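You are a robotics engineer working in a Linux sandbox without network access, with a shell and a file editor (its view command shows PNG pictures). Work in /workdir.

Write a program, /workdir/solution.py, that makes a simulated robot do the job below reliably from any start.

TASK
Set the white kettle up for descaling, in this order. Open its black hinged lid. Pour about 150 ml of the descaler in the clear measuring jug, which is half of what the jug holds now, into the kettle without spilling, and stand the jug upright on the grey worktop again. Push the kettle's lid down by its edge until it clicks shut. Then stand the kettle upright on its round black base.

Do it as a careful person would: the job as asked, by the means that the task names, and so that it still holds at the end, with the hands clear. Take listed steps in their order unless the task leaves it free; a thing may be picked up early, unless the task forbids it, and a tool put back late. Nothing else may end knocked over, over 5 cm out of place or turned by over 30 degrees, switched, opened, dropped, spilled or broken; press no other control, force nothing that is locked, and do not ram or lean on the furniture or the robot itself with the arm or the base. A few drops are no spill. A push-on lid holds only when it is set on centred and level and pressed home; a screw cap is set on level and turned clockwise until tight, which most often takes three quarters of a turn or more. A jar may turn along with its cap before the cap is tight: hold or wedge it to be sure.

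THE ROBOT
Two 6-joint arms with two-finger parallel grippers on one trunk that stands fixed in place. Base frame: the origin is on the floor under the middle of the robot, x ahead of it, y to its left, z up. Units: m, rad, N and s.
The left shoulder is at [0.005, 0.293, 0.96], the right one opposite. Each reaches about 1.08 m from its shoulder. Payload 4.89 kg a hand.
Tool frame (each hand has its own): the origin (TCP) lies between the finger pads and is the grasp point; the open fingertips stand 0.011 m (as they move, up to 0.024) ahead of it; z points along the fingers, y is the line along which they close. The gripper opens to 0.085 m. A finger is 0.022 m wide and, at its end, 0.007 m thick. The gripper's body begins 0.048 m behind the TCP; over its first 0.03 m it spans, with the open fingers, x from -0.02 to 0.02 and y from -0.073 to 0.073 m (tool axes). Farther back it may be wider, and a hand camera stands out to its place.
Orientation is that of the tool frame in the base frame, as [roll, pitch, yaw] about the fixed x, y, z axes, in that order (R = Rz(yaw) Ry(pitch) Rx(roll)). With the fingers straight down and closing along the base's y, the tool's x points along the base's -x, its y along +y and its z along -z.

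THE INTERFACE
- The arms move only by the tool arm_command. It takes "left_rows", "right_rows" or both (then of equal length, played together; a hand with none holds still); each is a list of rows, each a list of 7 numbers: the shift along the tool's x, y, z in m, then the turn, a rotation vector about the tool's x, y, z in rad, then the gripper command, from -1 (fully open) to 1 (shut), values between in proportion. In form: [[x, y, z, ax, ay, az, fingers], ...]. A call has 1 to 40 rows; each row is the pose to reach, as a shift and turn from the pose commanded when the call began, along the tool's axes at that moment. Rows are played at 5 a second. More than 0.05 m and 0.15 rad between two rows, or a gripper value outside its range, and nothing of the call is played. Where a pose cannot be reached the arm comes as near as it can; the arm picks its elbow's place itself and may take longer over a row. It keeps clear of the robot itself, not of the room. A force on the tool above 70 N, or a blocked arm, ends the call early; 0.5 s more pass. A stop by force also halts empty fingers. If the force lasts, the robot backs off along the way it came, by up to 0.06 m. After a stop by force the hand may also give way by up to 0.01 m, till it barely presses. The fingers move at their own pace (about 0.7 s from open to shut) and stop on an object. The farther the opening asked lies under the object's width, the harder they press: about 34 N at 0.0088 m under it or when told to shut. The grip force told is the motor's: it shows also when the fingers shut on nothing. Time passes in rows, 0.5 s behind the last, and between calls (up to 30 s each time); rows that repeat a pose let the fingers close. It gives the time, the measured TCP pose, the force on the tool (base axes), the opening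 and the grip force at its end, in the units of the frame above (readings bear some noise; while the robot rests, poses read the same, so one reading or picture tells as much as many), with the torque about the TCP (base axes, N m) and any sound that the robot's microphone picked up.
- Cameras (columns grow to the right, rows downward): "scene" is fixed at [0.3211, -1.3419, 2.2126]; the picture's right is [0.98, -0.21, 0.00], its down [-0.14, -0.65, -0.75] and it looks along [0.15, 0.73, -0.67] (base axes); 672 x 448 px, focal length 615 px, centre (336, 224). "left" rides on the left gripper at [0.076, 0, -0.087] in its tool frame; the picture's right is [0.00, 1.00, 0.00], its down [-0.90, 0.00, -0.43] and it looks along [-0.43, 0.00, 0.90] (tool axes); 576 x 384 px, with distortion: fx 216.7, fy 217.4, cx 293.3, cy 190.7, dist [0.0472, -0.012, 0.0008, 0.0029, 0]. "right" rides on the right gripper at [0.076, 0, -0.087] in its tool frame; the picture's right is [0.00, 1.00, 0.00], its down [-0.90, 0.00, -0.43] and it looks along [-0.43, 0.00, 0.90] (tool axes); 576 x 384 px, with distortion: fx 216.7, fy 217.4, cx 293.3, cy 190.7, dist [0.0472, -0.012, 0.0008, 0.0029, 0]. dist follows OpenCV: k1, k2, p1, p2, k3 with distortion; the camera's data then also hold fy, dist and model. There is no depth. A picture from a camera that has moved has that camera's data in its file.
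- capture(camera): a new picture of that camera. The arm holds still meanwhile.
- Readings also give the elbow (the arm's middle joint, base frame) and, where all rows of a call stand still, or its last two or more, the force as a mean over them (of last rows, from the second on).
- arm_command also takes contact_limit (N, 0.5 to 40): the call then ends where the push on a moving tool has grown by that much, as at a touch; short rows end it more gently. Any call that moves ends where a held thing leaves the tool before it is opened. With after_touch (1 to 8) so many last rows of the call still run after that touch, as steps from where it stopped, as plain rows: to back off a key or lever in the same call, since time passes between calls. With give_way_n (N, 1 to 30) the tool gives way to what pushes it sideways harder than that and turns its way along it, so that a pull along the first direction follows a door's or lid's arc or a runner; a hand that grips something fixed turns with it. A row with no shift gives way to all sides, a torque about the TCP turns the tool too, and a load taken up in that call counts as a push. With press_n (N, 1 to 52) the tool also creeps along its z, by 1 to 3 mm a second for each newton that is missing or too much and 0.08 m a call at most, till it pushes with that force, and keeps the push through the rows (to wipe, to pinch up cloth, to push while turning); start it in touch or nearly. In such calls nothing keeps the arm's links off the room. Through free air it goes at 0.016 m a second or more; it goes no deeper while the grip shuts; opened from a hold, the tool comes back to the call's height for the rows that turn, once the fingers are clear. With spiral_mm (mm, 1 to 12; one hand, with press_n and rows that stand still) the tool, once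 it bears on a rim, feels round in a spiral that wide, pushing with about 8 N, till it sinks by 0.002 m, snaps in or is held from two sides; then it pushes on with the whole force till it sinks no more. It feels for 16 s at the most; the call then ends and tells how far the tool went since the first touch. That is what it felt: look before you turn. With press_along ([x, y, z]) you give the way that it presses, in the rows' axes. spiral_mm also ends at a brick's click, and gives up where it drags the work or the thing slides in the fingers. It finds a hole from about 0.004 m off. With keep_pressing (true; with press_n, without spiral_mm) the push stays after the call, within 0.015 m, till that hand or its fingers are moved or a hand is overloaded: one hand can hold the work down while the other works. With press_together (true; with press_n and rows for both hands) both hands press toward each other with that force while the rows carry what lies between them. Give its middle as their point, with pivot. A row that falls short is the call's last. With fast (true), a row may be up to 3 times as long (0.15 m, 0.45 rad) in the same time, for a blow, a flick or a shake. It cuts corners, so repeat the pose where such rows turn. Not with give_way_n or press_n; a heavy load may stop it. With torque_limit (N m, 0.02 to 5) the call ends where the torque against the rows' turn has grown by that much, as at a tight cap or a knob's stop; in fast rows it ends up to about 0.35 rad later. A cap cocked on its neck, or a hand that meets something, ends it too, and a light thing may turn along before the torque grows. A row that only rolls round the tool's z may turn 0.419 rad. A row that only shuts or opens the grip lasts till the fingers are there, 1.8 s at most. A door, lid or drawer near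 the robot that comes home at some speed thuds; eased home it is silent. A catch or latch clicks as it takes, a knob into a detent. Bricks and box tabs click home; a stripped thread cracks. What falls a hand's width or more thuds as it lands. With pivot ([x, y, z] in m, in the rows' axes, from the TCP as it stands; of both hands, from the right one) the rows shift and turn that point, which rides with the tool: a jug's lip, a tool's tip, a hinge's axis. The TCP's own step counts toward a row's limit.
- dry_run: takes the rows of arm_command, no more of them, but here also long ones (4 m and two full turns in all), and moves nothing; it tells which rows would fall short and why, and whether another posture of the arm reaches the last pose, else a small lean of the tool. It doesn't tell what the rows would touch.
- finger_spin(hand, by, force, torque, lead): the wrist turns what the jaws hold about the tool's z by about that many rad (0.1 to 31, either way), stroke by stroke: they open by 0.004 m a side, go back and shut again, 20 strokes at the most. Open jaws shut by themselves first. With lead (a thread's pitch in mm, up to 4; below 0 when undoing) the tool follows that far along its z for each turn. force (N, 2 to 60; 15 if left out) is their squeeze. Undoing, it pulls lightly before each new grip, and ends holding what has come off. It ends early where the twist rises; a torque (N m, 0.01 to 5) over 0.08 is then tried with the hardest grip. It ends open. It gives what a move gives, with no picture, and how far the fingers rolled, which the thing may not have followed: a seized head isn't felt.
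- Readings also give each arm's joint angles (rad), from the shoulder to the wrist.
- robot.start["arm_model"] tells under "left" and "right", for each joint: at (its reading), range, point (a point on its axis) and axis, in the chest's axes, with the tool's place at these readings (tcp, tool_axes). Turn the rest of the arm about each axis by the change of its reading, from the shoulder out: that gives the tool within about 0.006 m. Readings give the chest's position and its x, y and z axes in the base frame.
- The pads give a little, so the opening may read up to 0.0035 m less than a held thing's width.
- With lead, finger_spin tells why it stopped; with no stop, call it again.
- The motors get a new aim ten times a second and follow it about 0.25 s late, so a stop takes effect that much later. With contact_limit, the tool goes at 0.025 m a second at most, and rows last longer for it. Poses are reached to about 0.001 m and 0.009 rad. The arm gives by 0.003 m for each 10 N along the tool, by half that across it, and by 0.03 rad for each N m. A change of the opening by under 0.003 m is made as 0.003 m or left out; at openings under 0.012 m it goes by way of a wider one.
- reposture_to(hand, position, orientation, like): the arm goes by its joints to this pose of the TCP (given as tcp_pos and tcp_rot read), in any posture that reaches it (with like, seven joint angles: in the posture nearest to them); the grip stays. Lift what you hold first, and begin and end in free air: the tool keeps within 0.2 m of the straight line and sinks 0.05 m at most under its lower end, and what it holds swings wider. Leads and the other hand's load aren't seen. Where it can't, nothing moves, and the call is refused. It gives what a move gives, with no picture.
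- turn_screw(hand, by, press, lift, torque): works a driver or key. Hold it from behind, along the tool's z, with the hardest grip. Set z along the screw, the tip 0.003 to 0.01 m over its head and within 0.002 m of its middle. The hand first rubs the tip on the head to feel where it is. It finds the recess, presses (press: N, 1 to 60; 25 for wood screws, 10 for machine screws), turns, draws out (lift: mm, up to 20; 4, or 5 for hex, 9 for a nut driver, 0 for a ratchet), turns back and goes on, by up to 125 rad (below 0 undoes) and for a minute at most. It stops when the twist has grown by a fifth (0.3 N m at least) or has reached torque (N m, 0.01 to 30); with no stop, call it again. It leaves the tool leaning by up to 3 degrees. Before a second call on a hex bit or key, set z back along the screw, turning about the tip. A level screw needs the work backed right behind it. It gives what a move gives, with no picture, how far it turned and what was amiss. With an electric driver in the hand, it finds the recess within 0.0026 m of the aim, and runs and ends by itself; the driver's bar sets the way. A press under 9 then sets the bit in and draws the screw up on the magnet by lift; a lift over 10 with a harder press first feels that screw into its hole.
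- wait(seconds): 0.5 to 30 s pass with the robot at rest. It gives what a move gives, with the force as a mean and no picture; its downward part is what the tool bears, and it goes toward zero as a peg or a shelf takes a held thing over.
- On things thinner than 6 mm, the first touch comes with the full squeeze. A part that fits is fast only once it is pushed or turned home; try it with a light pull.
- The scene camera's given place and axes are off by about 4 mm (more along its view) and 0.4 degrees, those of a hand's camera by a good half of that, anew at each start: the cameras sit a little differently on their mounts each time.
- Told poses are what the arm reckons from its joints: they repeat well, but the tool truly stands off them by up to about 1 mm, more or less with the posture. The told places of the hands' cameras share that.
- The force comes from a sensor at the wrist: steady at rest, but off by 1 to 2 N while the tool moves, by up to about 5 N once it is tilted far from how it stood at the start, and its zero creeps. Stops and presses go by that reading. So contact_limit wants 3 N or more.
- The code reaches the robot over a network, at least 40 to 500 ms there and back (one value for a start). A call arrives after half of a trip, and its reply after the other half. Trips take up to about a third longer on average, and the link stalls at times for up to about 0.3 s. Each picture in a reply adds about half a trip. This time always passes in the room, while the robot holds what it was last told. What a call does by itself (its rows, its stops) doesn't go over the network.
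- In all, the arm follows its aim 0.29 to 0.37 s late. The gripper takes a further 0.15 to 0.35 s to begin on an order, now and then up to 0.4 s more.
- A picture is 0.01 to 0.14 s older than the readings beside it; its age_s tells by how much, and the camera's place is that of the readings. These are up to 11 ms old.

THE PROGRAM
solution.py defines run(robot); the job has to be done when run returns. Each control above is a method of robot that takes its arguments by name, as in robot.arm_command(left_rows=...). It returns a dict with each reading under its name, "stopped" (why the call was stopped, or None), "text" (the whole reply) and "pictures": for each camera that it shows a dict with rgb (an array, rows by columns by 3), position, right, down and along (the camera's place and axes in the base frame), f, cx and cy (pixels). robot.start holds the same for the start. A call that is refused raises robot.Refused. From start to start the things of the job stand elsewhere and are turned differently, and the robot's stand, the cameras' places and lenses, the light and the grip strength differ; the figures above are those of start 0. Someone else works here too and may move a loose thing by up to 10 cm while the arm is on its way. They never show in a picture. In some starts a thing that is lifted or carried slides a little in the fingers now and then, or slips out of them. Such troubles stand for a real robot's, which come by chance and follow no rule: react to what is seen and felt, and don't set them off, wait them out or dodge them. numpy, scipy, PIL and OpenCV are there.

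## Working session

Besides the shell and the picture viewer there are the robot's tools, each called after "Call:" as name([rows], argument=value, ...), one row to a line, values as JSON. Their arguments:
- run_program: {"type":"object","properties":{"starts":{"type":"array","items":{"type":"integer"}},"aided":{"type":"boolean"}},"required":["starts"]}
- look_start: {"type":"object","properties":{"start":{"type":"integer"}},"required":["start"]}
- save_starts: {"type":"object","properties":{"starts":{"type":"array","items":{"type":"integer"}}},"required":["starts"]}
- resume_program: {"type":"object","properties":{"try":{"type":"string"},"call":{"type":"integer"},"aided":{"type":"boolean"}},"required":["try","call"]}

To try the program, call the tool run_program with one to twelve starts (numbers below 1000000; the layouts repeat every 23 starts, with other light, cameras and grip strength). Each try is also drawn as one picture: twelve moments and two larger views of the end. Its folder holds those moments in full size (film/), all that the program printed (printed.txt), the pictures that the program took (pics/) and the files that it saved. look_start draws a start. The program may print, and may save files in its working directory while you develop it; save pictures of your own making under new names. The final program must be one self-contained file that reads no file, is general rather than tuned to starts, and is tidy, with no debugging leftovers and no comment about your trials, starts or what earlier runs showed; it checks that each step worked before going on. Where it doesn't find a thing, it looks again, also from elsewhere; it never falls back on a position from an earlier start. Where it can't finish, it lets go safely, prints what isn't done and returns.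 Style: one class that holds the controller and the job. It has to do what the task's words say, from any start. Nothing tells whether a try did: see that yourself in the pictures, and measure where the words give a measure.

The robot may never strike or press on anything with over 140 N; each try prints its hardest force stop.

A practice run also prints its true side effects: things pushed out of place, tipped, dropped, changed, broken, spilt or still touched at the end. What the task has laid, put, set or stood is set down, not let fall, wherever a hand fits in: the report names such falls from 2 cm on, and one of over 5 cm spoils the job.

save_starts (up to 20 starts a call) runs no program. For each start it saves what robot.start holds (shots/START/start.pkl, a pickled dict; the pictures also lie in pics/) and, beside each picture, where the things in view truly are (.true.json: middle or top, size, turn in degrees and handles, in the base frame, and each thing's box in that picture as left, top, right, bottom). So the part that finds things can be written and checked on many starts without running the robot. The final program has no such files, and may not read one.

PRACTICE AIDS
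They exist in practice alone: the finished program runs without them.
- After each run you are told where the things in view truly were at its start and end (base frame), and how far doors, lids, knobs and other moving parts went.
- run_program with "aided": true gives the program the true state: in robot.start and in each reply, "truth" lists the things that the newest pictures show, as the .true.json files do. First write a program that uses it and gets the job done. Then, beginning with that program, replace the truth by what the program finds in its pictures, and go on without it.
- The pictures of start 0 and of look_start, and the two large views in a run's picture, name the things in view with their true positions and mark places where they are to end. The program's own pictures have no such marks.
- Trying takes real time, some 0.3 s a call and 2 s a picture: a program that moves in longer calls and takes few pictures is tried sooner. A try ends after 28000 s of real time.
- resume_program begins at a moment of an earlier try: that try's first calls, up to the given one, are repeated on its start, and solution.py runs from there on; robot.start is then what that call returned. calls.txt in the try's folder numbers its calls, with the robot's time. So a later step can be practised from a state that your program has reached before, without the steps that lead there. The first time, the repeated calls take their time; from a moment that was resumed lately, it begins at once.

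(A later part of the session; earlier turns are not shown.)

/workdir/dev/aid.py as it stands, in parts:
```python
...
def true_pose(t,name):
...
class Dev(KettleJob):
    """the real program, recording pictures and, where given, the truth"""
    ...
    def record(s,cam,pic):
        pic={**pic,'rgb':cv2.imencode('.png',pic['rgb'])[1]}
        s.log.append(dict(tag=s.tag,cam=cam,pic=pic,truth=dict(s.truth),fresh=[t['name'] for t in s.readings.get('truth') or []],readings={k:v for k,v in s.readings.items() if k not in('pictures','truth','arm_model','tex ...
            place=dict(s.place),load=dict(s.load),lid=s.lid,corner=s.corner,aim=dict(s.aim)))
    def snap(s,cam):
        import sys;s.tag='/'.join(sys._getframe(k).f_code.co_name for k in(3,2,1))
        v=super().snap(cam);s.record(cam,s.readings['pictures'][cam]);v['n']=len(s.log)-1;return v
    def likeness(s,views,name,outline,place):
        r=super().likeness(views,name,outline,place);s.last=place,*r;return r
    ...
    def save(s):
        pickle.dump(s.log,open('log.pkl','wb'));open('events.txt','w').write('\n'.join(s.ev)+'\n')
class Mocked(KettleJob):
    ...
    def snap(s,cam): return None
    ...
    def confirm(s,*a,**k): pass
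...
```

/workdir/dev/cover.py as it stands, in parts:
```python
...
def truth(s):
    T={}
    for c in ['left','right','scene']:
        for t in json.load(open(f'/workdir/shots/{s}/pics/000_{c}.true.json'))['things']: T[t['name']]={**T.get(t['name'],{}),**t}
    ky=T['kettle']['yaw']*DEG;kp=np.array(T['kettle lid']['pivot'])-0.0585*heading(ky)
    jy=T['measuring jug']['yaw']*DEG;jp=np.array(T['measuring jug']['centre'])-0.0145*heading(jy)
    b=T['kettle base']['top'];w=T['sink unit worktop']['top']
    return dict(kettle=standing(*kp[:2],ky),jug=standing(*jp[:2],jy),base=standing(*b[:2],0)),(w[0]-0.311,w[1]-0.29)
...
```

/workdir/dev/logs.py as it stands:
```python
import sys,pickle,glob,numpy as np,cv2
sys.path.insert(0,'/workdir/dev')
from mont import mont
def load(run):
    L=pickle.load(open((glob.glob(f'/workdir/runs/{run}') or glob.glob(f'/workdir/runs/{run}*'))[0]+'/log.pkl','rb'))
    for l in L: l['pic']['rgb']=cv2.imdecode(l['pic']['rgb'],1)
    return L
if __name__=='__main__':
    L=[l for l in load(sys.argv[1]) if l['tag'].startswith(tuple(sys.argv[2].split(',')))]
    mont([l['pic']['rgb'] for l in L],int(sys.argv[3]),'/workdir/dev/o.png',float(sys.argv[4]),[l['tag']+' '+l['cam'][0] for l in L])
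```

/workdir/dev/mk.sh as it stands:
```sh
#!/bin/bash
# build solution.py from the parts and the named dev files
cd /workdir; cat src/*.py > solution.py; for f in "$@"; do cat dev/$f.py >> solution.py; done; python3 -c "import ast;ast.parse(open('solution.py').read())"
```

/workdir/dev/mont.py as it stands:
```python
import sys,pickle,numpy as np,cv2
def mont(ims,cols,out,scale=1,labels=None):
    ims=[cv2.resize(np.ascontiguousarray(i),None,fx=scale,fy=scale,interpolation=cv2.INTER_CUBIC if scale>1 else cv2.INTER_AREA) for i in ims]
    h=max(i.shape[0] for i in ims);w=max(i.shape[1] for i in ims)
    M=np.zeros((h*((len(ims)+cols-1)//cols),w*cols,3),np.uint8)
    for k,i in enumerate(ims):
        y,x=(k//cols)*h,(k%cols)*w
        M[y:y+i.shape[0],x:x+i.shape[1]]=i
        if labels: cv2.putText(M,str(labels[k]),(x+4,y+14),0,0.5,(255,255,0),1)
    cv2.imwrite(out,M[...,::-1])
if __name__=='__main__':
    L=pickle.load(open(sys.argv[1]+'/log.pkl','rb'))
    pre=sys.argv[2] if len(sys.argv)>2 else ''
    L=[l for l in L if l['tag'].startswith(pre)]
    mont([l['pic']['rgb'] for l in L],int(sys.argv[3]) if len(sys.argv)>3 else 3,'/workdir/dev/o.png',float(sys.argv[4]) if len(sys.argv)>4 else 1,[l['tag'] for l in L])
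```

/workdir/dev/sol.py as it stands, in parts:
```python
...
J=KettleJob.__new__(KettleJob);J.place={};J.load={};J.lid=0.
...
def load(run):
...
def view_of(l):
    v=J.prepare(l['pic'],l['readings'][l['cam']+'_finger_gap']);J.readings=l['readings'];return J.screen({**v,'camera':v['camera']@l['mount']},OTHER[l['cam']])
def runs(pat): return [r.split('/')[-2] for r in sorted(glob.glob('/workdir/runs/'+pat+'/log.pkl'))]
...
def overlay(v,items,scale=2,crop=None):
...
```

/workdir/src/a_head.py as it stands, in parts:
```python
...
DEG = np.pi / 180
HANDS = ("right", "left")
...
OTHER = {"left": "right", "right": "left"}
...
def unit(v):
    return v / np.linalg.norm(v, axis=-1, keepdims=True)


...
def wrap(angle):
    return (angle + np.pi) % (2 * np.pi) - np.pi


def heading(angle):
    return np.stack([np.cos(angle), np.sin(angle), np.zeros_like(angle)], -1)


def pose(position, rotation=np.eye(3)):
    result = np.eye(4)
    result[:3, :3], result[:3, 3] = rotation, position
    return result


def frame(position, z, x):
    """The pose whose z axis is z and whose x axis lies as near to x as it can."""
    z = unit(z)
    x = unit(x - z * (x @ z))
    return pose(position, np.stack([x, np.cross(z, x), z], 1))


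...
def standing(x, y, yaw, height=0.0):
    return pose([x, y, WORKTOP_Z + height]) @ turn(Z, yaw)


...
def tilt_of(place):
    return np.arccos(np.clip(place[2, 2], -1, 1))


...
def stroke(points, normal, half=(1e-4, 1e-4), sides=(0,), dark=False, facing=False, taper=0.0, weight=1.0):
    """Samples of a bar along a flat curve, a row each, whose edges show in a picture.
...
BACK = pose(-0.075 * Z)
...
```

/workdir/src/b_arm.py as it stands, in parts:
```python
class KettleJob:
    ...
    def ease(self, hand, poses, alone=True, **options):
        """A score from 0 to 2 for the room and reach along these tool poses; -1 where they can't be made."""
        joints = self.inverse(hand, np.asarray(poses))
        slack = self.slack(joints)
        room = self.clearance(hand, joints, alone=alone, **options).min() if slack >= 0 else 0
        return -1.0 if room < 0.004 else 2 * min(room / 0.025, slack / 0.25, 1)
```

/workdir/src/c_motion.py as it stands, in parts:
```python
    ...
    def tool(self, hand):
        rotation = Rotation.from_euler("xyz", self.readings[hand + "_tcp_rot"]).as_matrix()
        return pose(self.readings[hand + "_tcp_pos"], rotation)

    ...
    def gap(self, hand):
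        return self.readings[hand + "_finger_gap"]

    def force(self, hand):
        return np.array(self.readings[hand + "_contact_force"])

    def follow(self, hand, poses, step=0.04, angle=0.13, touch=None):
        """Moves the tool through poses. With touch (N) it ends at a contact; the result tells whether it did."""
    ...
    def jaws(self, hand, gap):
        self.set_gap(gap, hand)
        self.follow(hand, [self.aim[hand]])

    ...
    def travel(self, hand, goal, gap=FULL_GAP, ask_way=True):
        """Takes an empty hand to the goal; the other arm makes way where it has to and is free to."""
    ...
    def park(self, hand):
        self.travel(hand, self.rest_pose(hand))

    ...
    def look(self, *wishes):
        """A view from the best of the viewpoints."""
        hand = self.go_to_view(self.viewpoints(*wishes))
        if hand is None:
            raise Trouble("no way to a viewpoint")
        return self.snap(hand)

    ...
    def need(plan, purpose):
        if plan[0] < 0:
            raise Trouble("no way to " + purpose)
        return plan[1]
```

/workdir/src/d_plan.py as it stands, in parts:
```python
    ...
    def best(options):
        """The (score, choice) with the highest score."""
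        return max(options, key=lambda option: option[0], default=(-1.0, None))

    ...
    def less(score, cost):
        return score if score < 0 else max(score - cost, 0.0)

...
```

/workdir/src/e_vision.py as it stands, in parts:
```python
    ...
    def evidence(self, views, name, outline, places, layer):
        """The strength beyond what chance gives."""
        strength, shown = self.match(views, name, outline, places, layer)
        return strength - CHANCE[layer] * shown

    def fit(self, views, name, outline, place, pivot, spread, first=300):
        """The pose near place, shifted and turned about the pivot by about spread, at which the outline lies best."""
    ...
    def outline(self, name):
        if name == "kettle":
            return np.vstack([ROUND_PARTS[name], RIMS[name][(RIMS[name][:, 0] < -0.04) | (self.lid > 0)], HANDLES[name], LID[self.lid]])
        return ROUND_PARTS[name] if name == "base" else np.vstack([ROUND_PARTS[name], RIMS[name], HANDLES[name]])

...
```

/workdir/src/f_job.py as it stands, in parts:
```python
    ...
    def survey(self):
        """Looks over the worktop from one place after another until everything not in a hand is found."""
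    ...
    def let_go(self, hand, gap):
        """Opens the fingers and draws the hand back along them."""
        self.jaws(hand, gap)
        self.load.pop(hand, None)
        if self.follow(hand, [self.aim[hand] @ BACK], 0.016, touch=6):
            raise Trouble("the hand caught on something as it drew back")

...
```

View /workdir/dev/o.png

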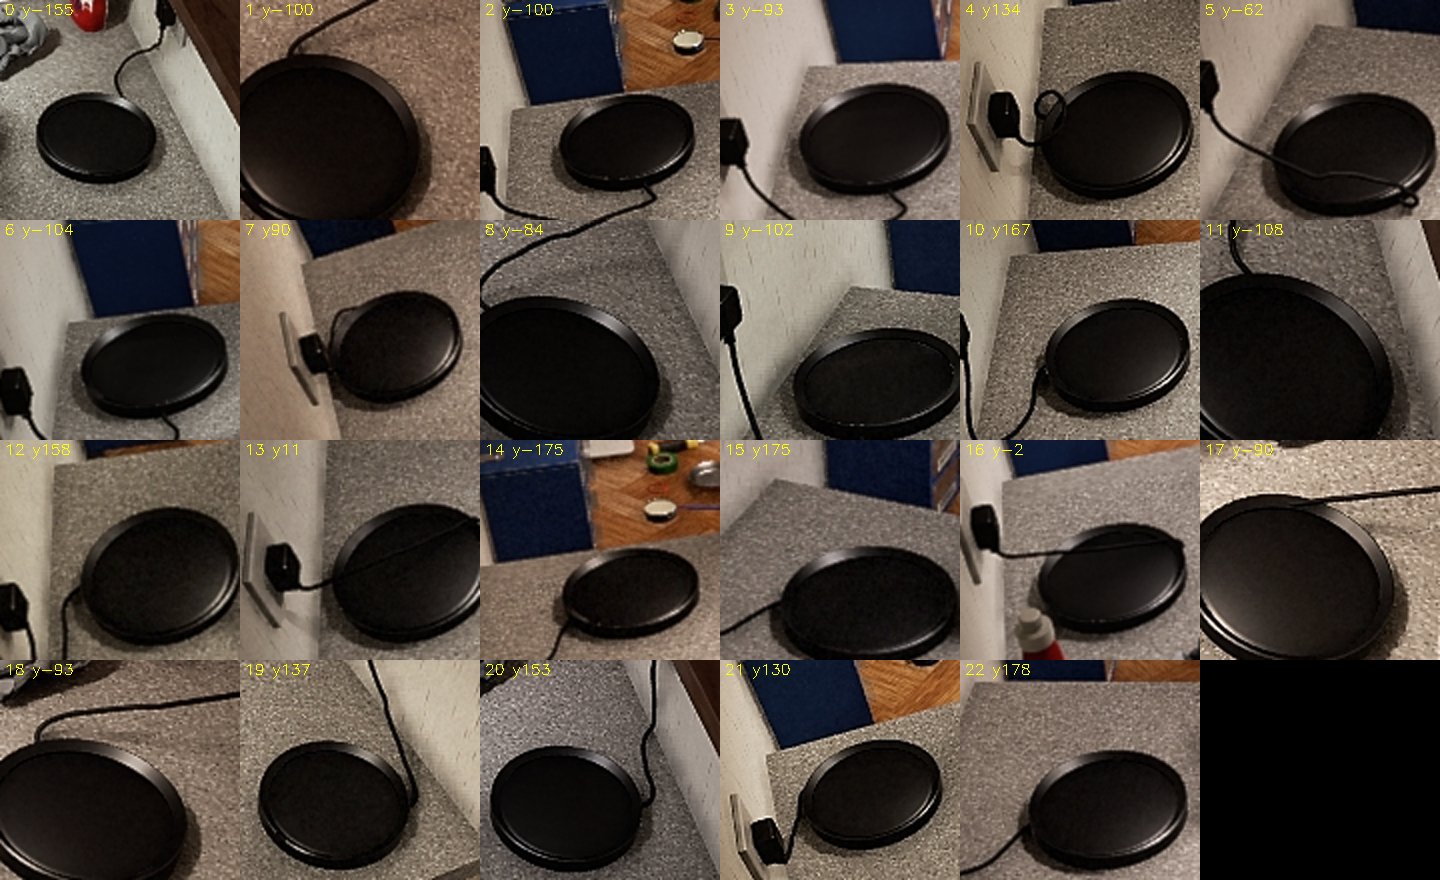

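```bash
cd /workdir; cat > dev/x3.py <<'E'
def run(robot):
    s=Dev(robot)
    for c,p in robot.start['pictures'].items(): s.tag='start';s.record(c,p)
    def views():
        b=s.place['base'][:3,3]
        V=[s.look(list(HANDS),b+0.02*Z,np.array(bs)*DEG,el,(0.25,0.3)) for bs,el in[((180,150,210),(86,78)),((110,130),(45,55)),((-110,-130),(45,55))]]
        s.confirm('base',V);t=s.truth['kettle base'];print('base',t.get('top') or t['centre'],t['yaw'],'plug',s.truth.get('kettle plug'),'corner',np.round(s.corner,3))
    try:
        s.survey();views()
        t=s.truth['kettle base'];ex=(t['yaw']+(180 if 'top' in t else 90))*DEG
        B=s.place['base'];plug=np.array([s.corner[0]+0.59,s.corner[1]+0.325]);to=np.arctan2(*(plug-B[:2,3])[::-1]);off=wrap(ex-to)
        print('exit %.0f plug %.0f off %.0f'%(ex/DEG,to/DEG,off/DEG))
        spin=np.sign(off)*(70*DEG-abs(off));O=[]
        for hand,flip,lead in itertools.product(HANDS,(1,-1),(70,90,50)):
            a=ex+np.sign(off)*lead*DEG
            P=np.array([standing(*B[:2,3],a+k*spin)@frame(np.array([0.086,0,0.0425]),-Z,flip*Y) for k in np.linspace(0,1,12)])
            O.append((s.less(s.ease(hand,[P[0]@BACK,*P,P[-1]@BACK],gap=0.035,near='base'),abs(lead-70)/200),(hand,P)))
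        hand,P=s.need(s.best(O),'turn')
        s.park(OTHER[hand]);s.travel(hand,P[0]@BACK,0.035);s.snap(hand)
        s.follow(hand,[P[0]@pose(-0.012*Z)]);r=s.follow(hand,[P[0]@pose(0.012*Z)],0.003,touch=4);print('touch',r,s.tool(hand)[2,3],s.force(hand))
        dz=s.aim[hand][2,3]+0.003-P[0][2,3];P=pose(dz*Z)@P
        s.follow(hand,P[:1]);print(s.force(hand));s.jaws(hand,0);s.snap(hand);print('gap',s.gap(hand),s.force(hand))
        for part in P[:6],P[6:]:
            s.follow(hand,part,0.008,0.08);s.snap(hand);t=s.truth['kettle base'];print('gap',s.gap(hand),s.force(hand),t.get('top') or t['centre'],t['yaw'],t.get('tilt'))
        s.let_go(hand,0.035);views()
    finally: s.save()
E
dev/mk.sh aid x3
```

```text
(no output)
```

Call:
run_program(starts=[16,13,7], aided=true)

```text
start 16: the program ran to its end; ended at 76 s after 34 calls; force stops 0; side effects: none; picture: runs/026_start16/film.png
truly, at the start (base frame, m): kettle lid middle [0.535, -0.199, 1.109], turned to -0.0 degrees (shut 0.0, open 82.0); measuring jug middle [0.525, 0.055, 0.982], turned -86.0 degrees; kettle middle [0.532, -0.171, 1.008], turned 97.0 degrees; sink unit worktop top [0.699, -0.075, 0.91], turned -90.0 degrees; kettle base top [0.876, -0.101, 0.927], turned -2.0 degrees
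truly, at the end (base frame, m): kettle lid middle [0.535, -0.199, 1.109], turned to -0.0 degrees (shut 0.0, open 82.0); measuring jug middle [0.525, 0.055, 0.982], turned -86.0 degrees; kettle middle [0.532, -0.171, 1.008], turned 97.0 degrees; sink unit worktop top [0.699, -0.075, 0.91], turned -90.0 degrees; kettle base top [0.874, -0.109, 0.927], turned -84.0 degrees; kettle base cord middle [0.898, -0.067, 0.972]; kettle base middle [0.874, -0.109, 0.921], turned 6.0 degrees; kettle plug middle [0.999, -0.04, 1.08], turned -90.0 degrees; kettle switch middle [0.624, -0.135, 0.932], turned to -0.0 degrees (shut 0.0, open 14.0); crumpled cloth middle [0.773, 0.121, 0.942], turned -150.0 degrees; washing-up liquid middle [0.941, 0.165, 1.022], turned -80.0 degrees; top left spares cabinet drawer middle [0.925, -0.554, 0.941], slid to 0.0 (shut 0.0, open 0.117); top sink unit drawer middle [0.636, -0.095, 0.779], slid to 0.0 (shut 0.0, open 0.475); middle left spares cabinet drawer middle [0.925, -0.554, 0.873], slid to 0.0 (shut 0.0, open 0.117); bottom left spares cabinet drawer middle [0.925, -0.554, 0.806], slid to 0.0 (shut 0.0, open 0.117)
truly, parts that move: kettle lid turns from 0 (shut) to 82 (open) degrees: -0 at the start, -0 to -0 on the way, -0 at the end; kettle switch turns from 0 (shut) to 14 (open) degrees: -0 at the start, -0 to -0 on the way, -0 at the end; top sink unit drawer slides from 0 (shut) to 475 (open) mm: 0 at the start, 0 to 0 on the way, 0 at the end; second sink unit drawer slides from 0 (shut) to 475 (open) mm: 0 at the start, 0 to 0 on the way, 0 at the end; top left spares cabinet drawer slides from 0 (shut) to 117 (open) mm: 0 at the start, 0 to 0 on the way, 0 at the end; middle left spares cabinet drawer slides from 0 (shut)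 to 117 (open) mm: 0 at the start, 0 to 0 on the way, 0 at the end; bottom left spares cabinet drawer slides from 0 (shut) to 117 (open) mm: 0 at the start, 0 to 0 on the way, 0 at the end
base [0.876, -0.101, 0.921] 88.0 plug {'name': 'kettle plug', 'centre': [0.999, -0.04, 1.08], 'size': [0.036, 0.04, 0.043], 'yaw': -90.0, 'tilt': 90, 'foot_top_z': [1.06, 1.1]} corner [ 0.388 -0.365]
exit 178 plug 31 off 147
touch True 0.9491 [-0.4 -0.7  0. ]
[-0.6 -0.5 -0.1]
gap 0.0064 [-1.1 -0.9  1.9]
gap 0.0056 [-0.6 -2.   3. ] [0.88, -0.107, 0.921] 49.0 0
gap 0.0052 [-0.3 -0.4  3.1] [0.874, -0.109, 0.921] 6.0 0
base [0.874, -0.109, 0.921] 6.0 plug {'name': 'kettle plug', 'centre': [0.999, -0.04, 1.08], 'size': [0.036, 0.04, 0.043], 'yaw': -90.0, 'tilt': 90, 'foot_top_z': [1.06, 1.1]} corner [ 0.388 -0.365]

start 13: the program crashed; ended at 57 s after 25 calls; force stops 0; side effects: kettle base is still touched; picture: runs/026_start13/film.png
truly, at the start (base frame, m): kettle lid middle [0.436, -0.038, 1.109], turned to -0.0 degrees (shut 0.0, open 82.0); measuring jug middle [0.431, 0.192, 0.982], turned -23.0 degrees; kettle middle [0.464, -0.039, 1.008], turned -1.0 degrees; sink unit worktop top [0.649, -0.025, 0.91], turned -90.0 degrees; kettle base top [0.85, -0.078, 0.927], turned 11.0 degrees; kettle switch middle [0.487, -0.136, 0.932], turned to -0.0 degrees (shut 0.0, open 14.0)
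truly, at the end (base frame, m): kettle lid middle [0.436, -0.038, 1.109], turned to -0.0 degrees (shut 0.0, open 82.0); measuring jug middle [0.431, 0.192, 0.982], turned -23.0 degrees; kettle middle [0.464, -0.039, 1.008], turned -1.0 degrees; sink unit worktop top [0.649, -0.025, 0.91], turned -90.0 degrees; kettle base top [0.853, -0.085, 0.927], turned -46.0 degrees; kettle base middle [0.853, -0.085, 0.921], turned 44.0 degrees; kettle base cord middle [0.855, -0.046, 0.971]; kettle plug middle [0.949, 0.01, 1.08], turned -90.0 degrees; kettle switch middle [0.487, -0.136, 0.932], turned to -0.0 degrees (shut 0.0, open 14.0); crumpled cloth middle [0.723, 0.171, 0.942], turned -150.0 degrees; washing-up liquid middle [0.891, 0.215, 1.022], turned -80.0 degrees; top left spares cabinet drawer middle [0.875, -0.504, 0.941], slid to 0.0 (shut 0.0, open 0.117); middle left spares cabinet drawer middle [0.875, -0.504, 0.873], slid to 0.0 (shut 0.0, open 0.117); micro switch middle [0.833, -0.53, 0.864], turned -77.0 degrees; bottom left spares cabinet drawer middle [0.875, -0.504, 0.806], slid to 0.0 (shut 0.0, open 0.117)
truly, parts that move: kettle lid turns from 0 (shut) to 82 (open) degrees: -0 at the start, -0 to -0 on the way, -0 at the end; kettle switch turns from 0 (shut) to 14 (open) degrees: -0 at the start, -0 to -0 on the way, -0 at the end; top left spares cabinet drawer slides from 0 (shut) to 117 (open) mm: 0 at the start, 0 to 0 on the way, 0 at the end; middle left spares cabinet drawer slides from 0 (shut) to 117 (open) mm: 0 at the start, 0 to 0 on the way, 0 at the end; bottom left spares cabinet drawer slides from 0 (shut) to 117 (open) mm: 0 at the start, 0 to 0 on the way, 0 at the end; top middle spares cabinet drawer slides from 0 (shut) to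 117 (open) mm: 0 at the start, 0 to 0 on the way, 0 at the end
base [0.85, -0.078, 0.921] 101.0 plug {'name': 'kettle plug', 'centre': [0.949, 0.01, 1.08], 'size': [0.036, 0.04, 0.043], 'yaw': -90.0, 'tilt': 90, 'foot_top_z': [1.06, 1.1]} corner [ 0.337 -0.317]
exit 191 plug 49 off 142
touch True 0.948 [0.2 0.7 0.9]
[-0.1  0.6 -0.3]
gap 0.0055 [-0.1  0.2  1.9]
gap 0.0035 [ 0.5 -2.2  6.7] [0.857, -0.086, 0.921] 64.0 0
Traceback (most recent call last):
  File "solution.py", line 1443, in run
    s.follow(hand,part,0.008,0.08);s.snap(hand);t=s.truth['kettle base'];print('gap',s.gap(hand),s.force(hand),t.get('top') or t['centre'],t['yaw'],t.get('tilt'))
    ~~~~~~~~^^^^^^^^^^^^^^^^^^^^^^
  File "solution.py", line 1359, in follow
    r=super().follow(hand,poses,*a,**k)
  File "solution.py", line 423, in follow
    raise Trouble(f"the {hand} arm didn't get there: {stopped or 'it fell short'}")
RuntimeError: the right arm didn't get there: stopped in row 8 (right hand): the held thing left the tool; the commanded pose is now the measured one

start 7: the program crashed; ended at 73 s after 25 calls; force stops 1, the hardest at 76 N; side effects: kettle base was pushed out of place; kettle base is still touched; picture: runs/026_start7/film.png
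truly, at the start (base frame, m): kettle lid middle [0.43, -0.189, 1.109], turned to -0.0 degrees (shut 0.0, open 82.0); measuring jug middle [0.45, 0.258, 0.982], turned 116.0 degrees; kettle middle [0.426, -0.161, 1.008], turned 99.0 degrees; sink unit worktop top [0.649, 0.025, 0.91], turned -90.0 degrees; kettle base top [0.856, -0.039, 0.927], turned 90.0 degrees; kettle switch middle [0.517, -0.122, 0.932], turned to -0.0 degrees (shut 0.0, open 14.0)
truly, at the end (base frame, m): kettle lid middle [0.43, -0.189, 1.109], turned to -0.0 degrees (shut 0.0, open 82.0); measuring jug middle [0.45, 0.258, 0.982], turned 116.0 degrees; kettle middle [0.426, -0.161, 1.008], turned 99.0 degrees; sink unit worktop top [0.649, 0.025, 0.91], turned -90.0 degrees; kettle base top [0.865, -0.068, 0.927], turned 127.0 degrees; kettle base middle [0.865, -0.068, 0.922], turned -143.0 degrees; kettle base cord middle [0.948, -0.033, 0.965]; kettle plug middle [0.949, 0.06, 1.08], turned -90.0 degrees; kettle switch middle [0.517, -0.122, 0.932], turned to -0.0 degrees (shut 0.0, open 14.0); top left spares cabinet drawer middle [0.875, -0.454, 0.941], slid to 0.0 (shut 0.0, open 0.117); crumpled cloth middle [0.723, 0.221, 0.942], turned -150.0 degrees; middle left spares cabinet drawer middle [0.875, -0.454, 0.873], slid to 0.0 (shut 0.0, open 0.117); micro switch middle [0.832, -0.48, 0.864], turned -77.0 degrees; bottom left spares cabinet drawer middle [0.875, -0.454, 0.806], slid to 0.0 (shut 0.0, open 0.117); washing-up liquid middle [0.891, 0.265, 1.022], turned -80.0 degrees; top middle spares cabinet drawer middle [0.875, -0.56, 0.941], slid to 0.0 (shut 0.0, open 0.117)
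truly, parts that move: kettle lid turns from 0 (shut) to 82 (open) degrees: -0 at the start, -0 to -0 on the way, -0 at the end; kettle switch turns from 0 (shut) to 14 (open) degrees: -0 at the start, -0 to -0 on the way, -0 at the end; top left spares cabinet drawer slides from 0 (shut) to 117 (open) mm: 0 at the start, 0 to 0 on the way, 0 at the end; middle left spares cabinet drawer slides from 0 (shut) to 117 (open) mm: 0 at the start, 0 to 0 on the way, 0 at the end; bottom left spares cabinet drawer slides from 0 (shut) to 117 (open) mm: 0 at the start, 0 to 0 on the way, 0 at the end; top middle spares cabinet drawer slides from 0 (shut) to 117 (open) mm: 0 at the start, 0 to 0 on the way, 0 at the end
base [0.856, -0.039, 0.921] -180.0 plug {'name': 'kettle plug', 'centre': [0.949, 0.06, 1.08], 'size': [0.036, 0.04, 0.043], 'yaw': -90.0, 'tilt': 90, 'foot_top_z': [1.06, 1.1]} corner [ 0.339 -0.263]
exit -90 plug 53 off -143
touch True 0.9477 [-0.6 -0.5  1.4]
[-0.4 -0.5  0. ]
gap 0.0 [-0.1  0.   0.9]
gap 0.0 [-0.8  1.   2.4] [0.865, -0.056, 0.921] -162.0 0
Traceback (most recent call last):
  File "solution.py", line 1443, in run
    s.follow(hand,part,0.008,0.08);s.snap(hand);t=s.truth['kettle base'];print('gap',s.gap(hand),s.force(hand),t.get('top') or t['centre'],t['yaw'],t.get('tilt'))
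    ~~~~~~~~^^^^^^^^^^^^^^^^^^^^^^
  File "solution.py", line 1359, in follow
    r=super().follow(hand,poses,*a,**k)
  File "solution.py", line 423, in follow
    raise Trouble(f"the {hand} arm didn't get there: {stopped or 'it fell short'}")
RuntimeError: the right arm didn't get there: stopped in row 12 (right hand): the force on the tool passed its limit at 76 N (the readings are from after the stop); the commanded pose is now the measured one
```

```bash
cd /workdir; python3 - <<'E'
import sys;sys.path.insert(0,'/workdir/dev')
from sol import *
for r in('025_start16','025_start13','025_start7'):
    L=load(r);B=[l['truth']['kettle base'] for l in L if 'centre' in l['truth'].get('kettle base',{})]
    print(r,B[0],B[-1]['centre'],B[-1]['yaw'],np.linalg.norm(np.subtract(B[0]['centre'],B[-1]['centre'])))
E
python3 - <<'E'
import sys;sys.path.insert(0,'/workdir/dev')
from sol import *
ims=[];labs=[]
for r,idx in(('026_start16',(6,7,8,10,13,14)),('026_start13',(6,7,8)),('026_start7',(6,7,10))):
    L=load(r)
    for i in idx:
        im=L[i]['pic']['rgb'][:330,110:470];ims.append((255*(im/255.)**0.6).astype(np.uint8));labs.append('%s %d'%(r[-2:],i))
mont(ims,4,'/workdir/dev/o.png',1,labs)
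E
```

```text
025_start16 {'name': 'kettle base', 'centre': [0.876, -0.101, 0.921], 'size': [0.179, 0.179, 0.023], 'yaw': 88.0, 'tilt': 0, 'foot_top_z': [0.91, 0.933]} [0.922, -0.045, 0.922] 91.0 0.07247758274114835
025_start13 {'name': 'kettle base', 'centre': [0.85, -0.078, 0.921], 'size': [0.179, 0.179, 0.023], 'yaw': 101.0, 'tilt': 0, 'foot_top_z': [0.91, 0.933]} [0.869, -0.042, 0.921] 149.0 0.040706264874095247
025_start7 {'name': 'kettle base', 'centre': [0.856, -0.039, 0.921], 'size': [0.179, 0.179, 0.023], 'yaw': -180.0, 'tilt': 0, 'foot_top_z': [0.91, 0.933]} [0.856, -0.039, 0.921] -180.0 0.0
```

View /workdir/dev/o.png

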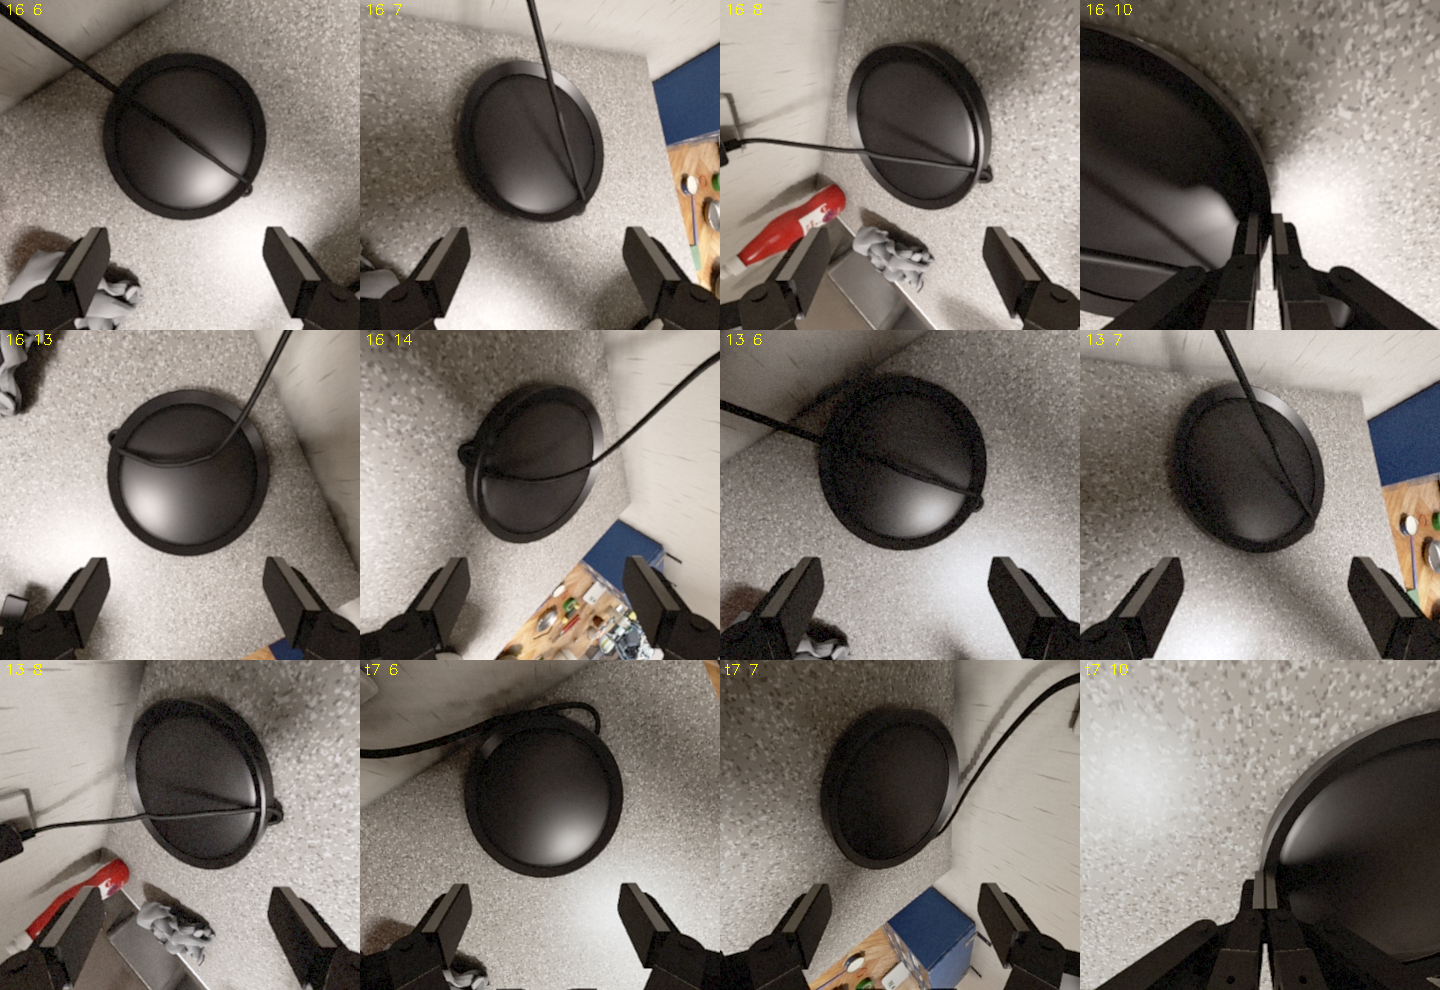

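```bash
cd /workdir; cat > /tmp/c2.py <<'E'
import sys;sys.path.insert(0,'/workdir/dev')
from sol import *
ims=[]
for r in('026_start16','026_start13'):
    L=load(r);V=[view_of(L[i]) for i in(6,7,8)];B=true_pose(L[6]['truth'],'base');plug=np.array(L[8]['truth']['kettle plug']['centre']);J.place={};J.load={}
    def curve(p):
        E=B[:3,3]+0.088*heading(p[0])+0.027*Z;P=plug+p[1:4];t=np.linspace(0,1,31)[:,None]
        return E+(P-E)*t-4*p[4]*t*(1-t)*Z
    def ol(p):
        c=curve(p);n=unit(np.cross(c[-1]-c[0],Z));return stroke(c,n,(0.003,0.003),(1,-1),dark=True)
    m=np.array([(178 if '16' in r else 191)*DEG,-0.02,0,-0.04,0.005]);sd=np.array([0.08,0.01,0.008,0.01,0.006]);rg=np.random.default_rng(0)
    for it in range(14):
        S=m+sd*rg.normal(size=(80,5));S[:,3]=-0.05;sc=np.array([J.evidence(V,'cord',ol(p),np.eye(4)[None],'wide' if it<4 else 'sharp')[0] for p in S]);b=S[np.argsort(-sc)[:12]];m=b.mean(0);sd=0.4*sd+0.7*b.std(0)
    print(r,m[0]/DEG,m[1:],J.likeness(V,'cord',ol(m),np.eye(4)),plug-np.r_[L[8]['corner'],0])
    ims+=[overlay(v,[('cord',ol(m),np.eye(4))],2,(700,500)) for v in V]
mont(ims,3,'/workdir/dev/o.png',0.65)
E
python3 /tmp/c2.py
```

```text
026_start16 206.76869291737094 [-0.0249 -0.009  -0.05    0.0115] (np.float64(0.39952080642260324), np.float64(165.3950539582081)) [0.611  0.3247 1.08  ]
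026_start13 190.90582851511203 [-0.0474 -0.0115 -0.05   -0.0163] (np.float64(0.1331281383415891), np.float64(153.90476366437863)) [0.6124 0.3274 1.08  ]
```

View /workdir/dev/o.png

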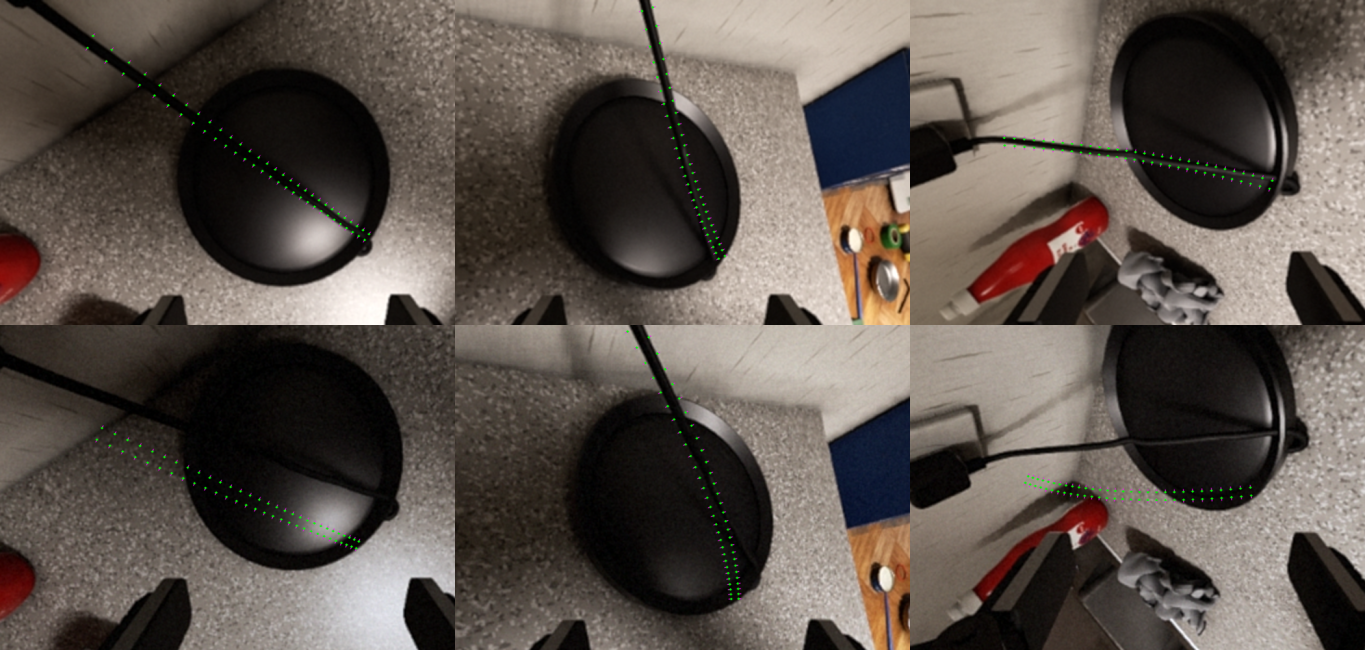

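```bash
cd /workdir; sed -i "s/(178 if '16' in r else 191)\*DEG,-0.02,0,-0.04,0.005\]);sd=np.array(\[0.08,0.01,0.008,0.01,0.006\])/(207 if '16' in r else 220)*DEG,-0.022,-0.012,-0.04,0.01]);sd=np.array([0.03,0.004,0.004,0.01,0.004])/" /tmp/c2.py; python3 /tmp/c2.py
cat > /tmp/c3.py <<'E'
import sys;sys.path.insert(0,'/workdir/dev')
from sol import *
def cord(B,corner,a,sag):
    plug=np.r_[corner,0]+[0.611,0.325,1.03];E=B+0.088*heading(a)+0.027*Z;P=plug+0.027*unit((E-plug)*[1,1,0]);t=np.linspace(0,1,25)[:,None]
    return stroke(E+(P-E)*t-4*sag*t*(1-t)*Z,unit(np.cross(P-E,Z)),(0.003,0.003),(1,-1),dark=True)
for r in runs('02[0-6]*')+runs('019*'):
    L=load(r);idx=[i for i in range(3,9) if 'survey' in L[i]['tag']]
    if not idx: continue
    sets=[idx]+([[7,8],[6,7],[6,8]] if r.startswith('026') else [])
    for idx in sets:
        V=[view_of(L[i]) for i in idx];l=L[max(idx)+1];B=l['place']['base'][:3,3];J.place=l['place'];J.load={};J.lid=0.
        to=np.arctan2(*(np.array(l['corner'])+[0.611,0.325]-B[:2])[::-1]);R=[]
        for a in np.arange(-72,73,3):
            for sag in(0.004,0.01,0.016): R.append((J.evidence(V,'cord',cord(B,l['corner'],to+np.pi+a*DEG,sag),np.eye(4)[None],'wide')[0],a,sag))
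        e,a,sag=max(R);ol=cord(B,l['corner'],to+np.pi+a*DEG,sag);F=J.fit(V,'cord',ol,np.eye(4),B+0.07*Z,(3,3,3,1,1,1),100)
        print(r,idx,'e%.0f a%d sag%.0f'%(e,a,sag*1000),'q%.2f/%.0f'%J.likeness(V,'cord',ol,F))
E
python3 /tmp/c3.py
```

```text
026_start16 206.5286920292752 [-0.0238 -0.0084 -0.05    0.0098] (np.float64(0.42583119758812465), np.float64(165.00589358360776)) [0.611  0.3247 1.08  ]
026_start13 223.56407436689676 [-0.0214 -0.0104 -0.05    0.0112] (np.float64(0.37215835912936823), np.float64(159.19195009170664)) [0.6124 0.3274 1.08  ]
020_start1 [3, 4, 5] e1 a-72 sag16 q0.14/140
020_start2 [3, 4, 5] e-9 a66 sag16 q0.09/128
020_start5 [3, 4, 5] e6 a-72 sag16 q0.18/142
021_start5 [3, 4, 5] e5 a-72 sag16 q0.19/141
021_start9 [3, 4, 5] e-6 a72 sag10 q0.14/139
023_start1 [3, 4, 5] e2 a-72 sag16 q0.13/140
023_start5 [3, 4, 5] e6 a-72 sag16 q0.18/142
024_start13 [3, 4, 5] e48 a-9 sag10 q0.33/137
024_start2 [3, 4, 5] e-7 a66 sag16 q0.10/129
024_start3 [3, 4, 5] e-7 a57 sag16 q0.10/110
024_start5 [3, 4, 5] e6 a-72 sag16 q0.18/141
025_start13 [3, 4, 5] e47 a-9 sag4 q0.37/138
025_start14 [3, 4, 5] e-3 a-72 sag16 q0.11/137
025_start15 [3, 4, 5] e-6 a-72 sag10 q0.09/133
025_start16 [3, 4, 5] e58 a-3 sag4 q0.41/143
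025_start17 [3, 4, 5] e56 a-72 sag16 q0.52/131
025_start7 [3, 4, 5] e18 a72 sag10 q0.42/124
026_start13 [3, 4, 5] e48 a-9 sag10 q0.33/138
026_start13 [7, 8] e28 a-9 sag16 q0.36/85
026_start13 [6, 7] e20 a-3 sag16 q0.37/84
026_start13 [6, 8] e21 a-3 sag10 q0.46/91
026_start16 [3, 4, 5] e58 a-3 sag4 q0.41/143
026_start16 [7, 8] e33 a-6 sag10 q0.42/85
026_start16 [6, 7] e34 a0 sag16 q0.43/86
026_start16 [6, 8] e35 a0 sag10 q0.52/93
026_start7 [3, 4, 5] e17 a72 sag10 q0.28/125
026_start7 [7, 8] e6 a72 sag10 q0.40/87
026_start7 [6, 7] e3 a72 sag16 q0.15/91
026_start7 [6, 8] e3 a72 sag4 q0.14/87
```

```bash
cd /workdir; cat > /tmp/s1.py <<'E'
import sys;sys.path.insert(0,'/workdir/dev')
from sol import *
for r in runs('02[0-5]*'):
    L=load(r)
    for i,l in enumerate(L):
        sets=[]
        if 'follow_kettle' in l['tag'] and not l['load'] and 'follow_kettle' in L[i-1]['tag'] and not L[i-1]['load']: sets=[[i-1,i]]
        if 'survey' in l['tag'] and 'survey' in L[i-2]['tag'] and 'survey' in L[i-1]['tag'] and 'kettle' in l['truth'] and l['truth']['kettle']['centre'][2]>1.02: sets=[[i-2,i-1,i]]
        for idx in sets:
            V=[view_of(L[k]) for k in idx];J.place=dict(l['place']);J.load={};J.lid=0.;T=true_pose(l['truth'],'kettle');ol=J.outline('kettle');P=[J.place['kettle']]
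            for sc,n in[(0.4,100),(1,800),(0.5,200)]: P.append(J.fit(V,'kettle',ol,P[-1],0.1*Z,sc*np.array((6,6,3,2.5,2.5,4)),n))
            F=P[J.evidence(V,'kettle',ol,np.array(P),'sharp').argmax()];B=true_pose(l['truth'],'base')
            print(r[:3],r[9:],idx,'tilt %.1f true %.1f'%(tilt_of(F)/DEG,tilt_of(T)/DEG),'z %.0f %.0f'%((F[2,3]-.91)*1e3,(T[2,3]-.91)*1e3),'err',np.round((F-T)[:2,3]*1e3),'true off %.0f'%(np.linalg.norm((T-B)[:2,3])*1e3),'q%.2f/%.0f'%J.likeness(V,'kettle',ol,F))
E
python3 /tmp/s1.py
```

```text
020 1 [37, 38] tilt 0.3 true 0.2 z 17 16 err [ 0. -0.] true off 3 q0.47/183
020 2 [47, 48] tilt 0.2 true 0.1 z 17 16 err [-1.  1.] true off 3 q0.46/231
020 2 [49, 50, 51] tilt 0.5 true 0.1 z 16 16 err [ 1. -2.] true off 3 q0.44/356
020 2 [50, 51, 52] tilt 1.2 true 0.1 z 17 16 err [ 2. -5.] true off 3 q0.44/373
020 2 [51, 52, 53] tilt 1.0 true 0.1 z 17 16 err [ 2. -5.] true off 3 q0.44/373
020 2 [52, 53, 54] tilt 1.2 true 0.1 z 17 16 err [ 2. -5.] true off 3 q0.44/373
020 2 [53, 54, 55] tilt 1.1 true 0.1 z 17 16 err [ 2. -5.] true off 3 q0.44/373
020 2 [54, 55, 56] tilt 1.1 true 0.1 z 17 16 err [ 2. -5.] true off 3 q0.44/374
020 2 [55, 56, 57] tilt 1.0 true 0.1 z 17 16 err [ 2. -4.] true off 3 q0.44/374
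020 2 [56, 57, 58] tilt 1.0 true 0.1 z 17 16 err [ 2. -4.] true off 3 q0.44/374
020 2 [57, 58, 59] tilt 1.0 true 0.1 z 17 16 err [ 2. -4.] true off 3 q0.44/374
020 2 [58, 59, 60] tilt 0.8 true 0.1 z 18 16 err [ 1. -4.] true off 3 q0.44/374
021 5 [13, 14] tilt 0.7 true 0.2 z 15 16 err [-1. -3.] true off 4 q0.52/205
021 5 [16, 17, 18] tilt 1.0 true 0.1 z 17 16 err [-0. -5.] true off 2 q0.51/324
021 5 [20, 21, 22] tilt 0.8 true 0.1 z 18 16 err [-1. -5.] true off 2 q0.52/326
021 5 [24, 25, 26] tilt 1.2 true 0.0 z 17 16 err [-1. -5.] true off 1 q0.51/332
021 5 [28, 29, 30] tilt 1.0 true 0.0 z 17 16 err [-0. -5.] true off 1 q0.51/331
021 5 [32, 33, 34] tilt 0.8 true 0.2 z 17 16 err [-1. -4.] true off 1 q0.51/331
021 9 [15, 16] tilt 0.2 true 0.1 z 16 16 err [-0. -0.] true off 2 q0.52/205
023 1 [17, 18] tilt 1.1 true 0.1 z 16 16 err [-5.  1.] true off 2 q0.48/149
023 1 [26, 27] tilt 0.2 true 0.1 z 17 16 err [-2.  1.] true off 6 q0.50/151
023 1 [37, 38] tilt 1.1 true 0.1 z 15 16 err [-3. -2.] true off 7 q0.54/152
023 5 [13, 14] tilt 0.4 true 0.2 z 17 16 err [-0. -0.] true off 2 q0.52/206
023 5 [26, 27] tilt 1.3 true 0.1 z 17 16 err [-1. -0.] true off 3 q0.57/75
024 2 [45, 46] tilt 0.3 true 0.1 z 12 16 err [2. 2.] true off 2 q0.46/214
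024 3 [69, 70] tilt 0.8 true 0.1 z 14 16 err [-3. -1.] true off 5 q0.49/233
024 5 [43, 44] tilt 0.6 true 0.3 z 17 16 err [-1.  1.] true off 3 q0.53/177
025 13 [75, 76, 77] tilt 4.4 true 3.7 z 21 21 err [-2. -3.] true off 27 q0.54/327
025 13 [89, 90] tilt 2.4 true 2.5 z 19 20 err [-4. -1.] true off 4 q0.52/144
025 14 [42, 43] tilt 0.7 true 0.2 z 17 16 err [0. 1.] true off 5 q0.48/230
025 15 [43, 44] tilt 0.4 true 0.2 z 17 16 err [-3. -2.] true off 3 q0.47/146
025 16 [47, 48] tilt 1.9 true 1.7 z 24 25 err [-2. -2.] true off 33 q0.49/139
025 16 [49, 50, 51] tilt 2.4 true 1.7 z 24 25 err [2. 0.] true off 33 q0.54/377
025 16 [63, 64] tilt 7.7 true 7.7 z 29 29 err [-2. -2.] true off 18 q0.48/138
025 16 [65, 66, 67] tilt 8.0 true 7.7 z 30 29 err [-2. -1.] true off 18 q0.51/384
025 17 [38, 39] tilt 0.4 true 0.1 z 16 16 err [-0. -1.] true off 1 q0.54/182
025 7 [54, 55] tilt 0.4 true 0.1 z 16 16 err [-4. -3.] true off 3 q0.46/149
```

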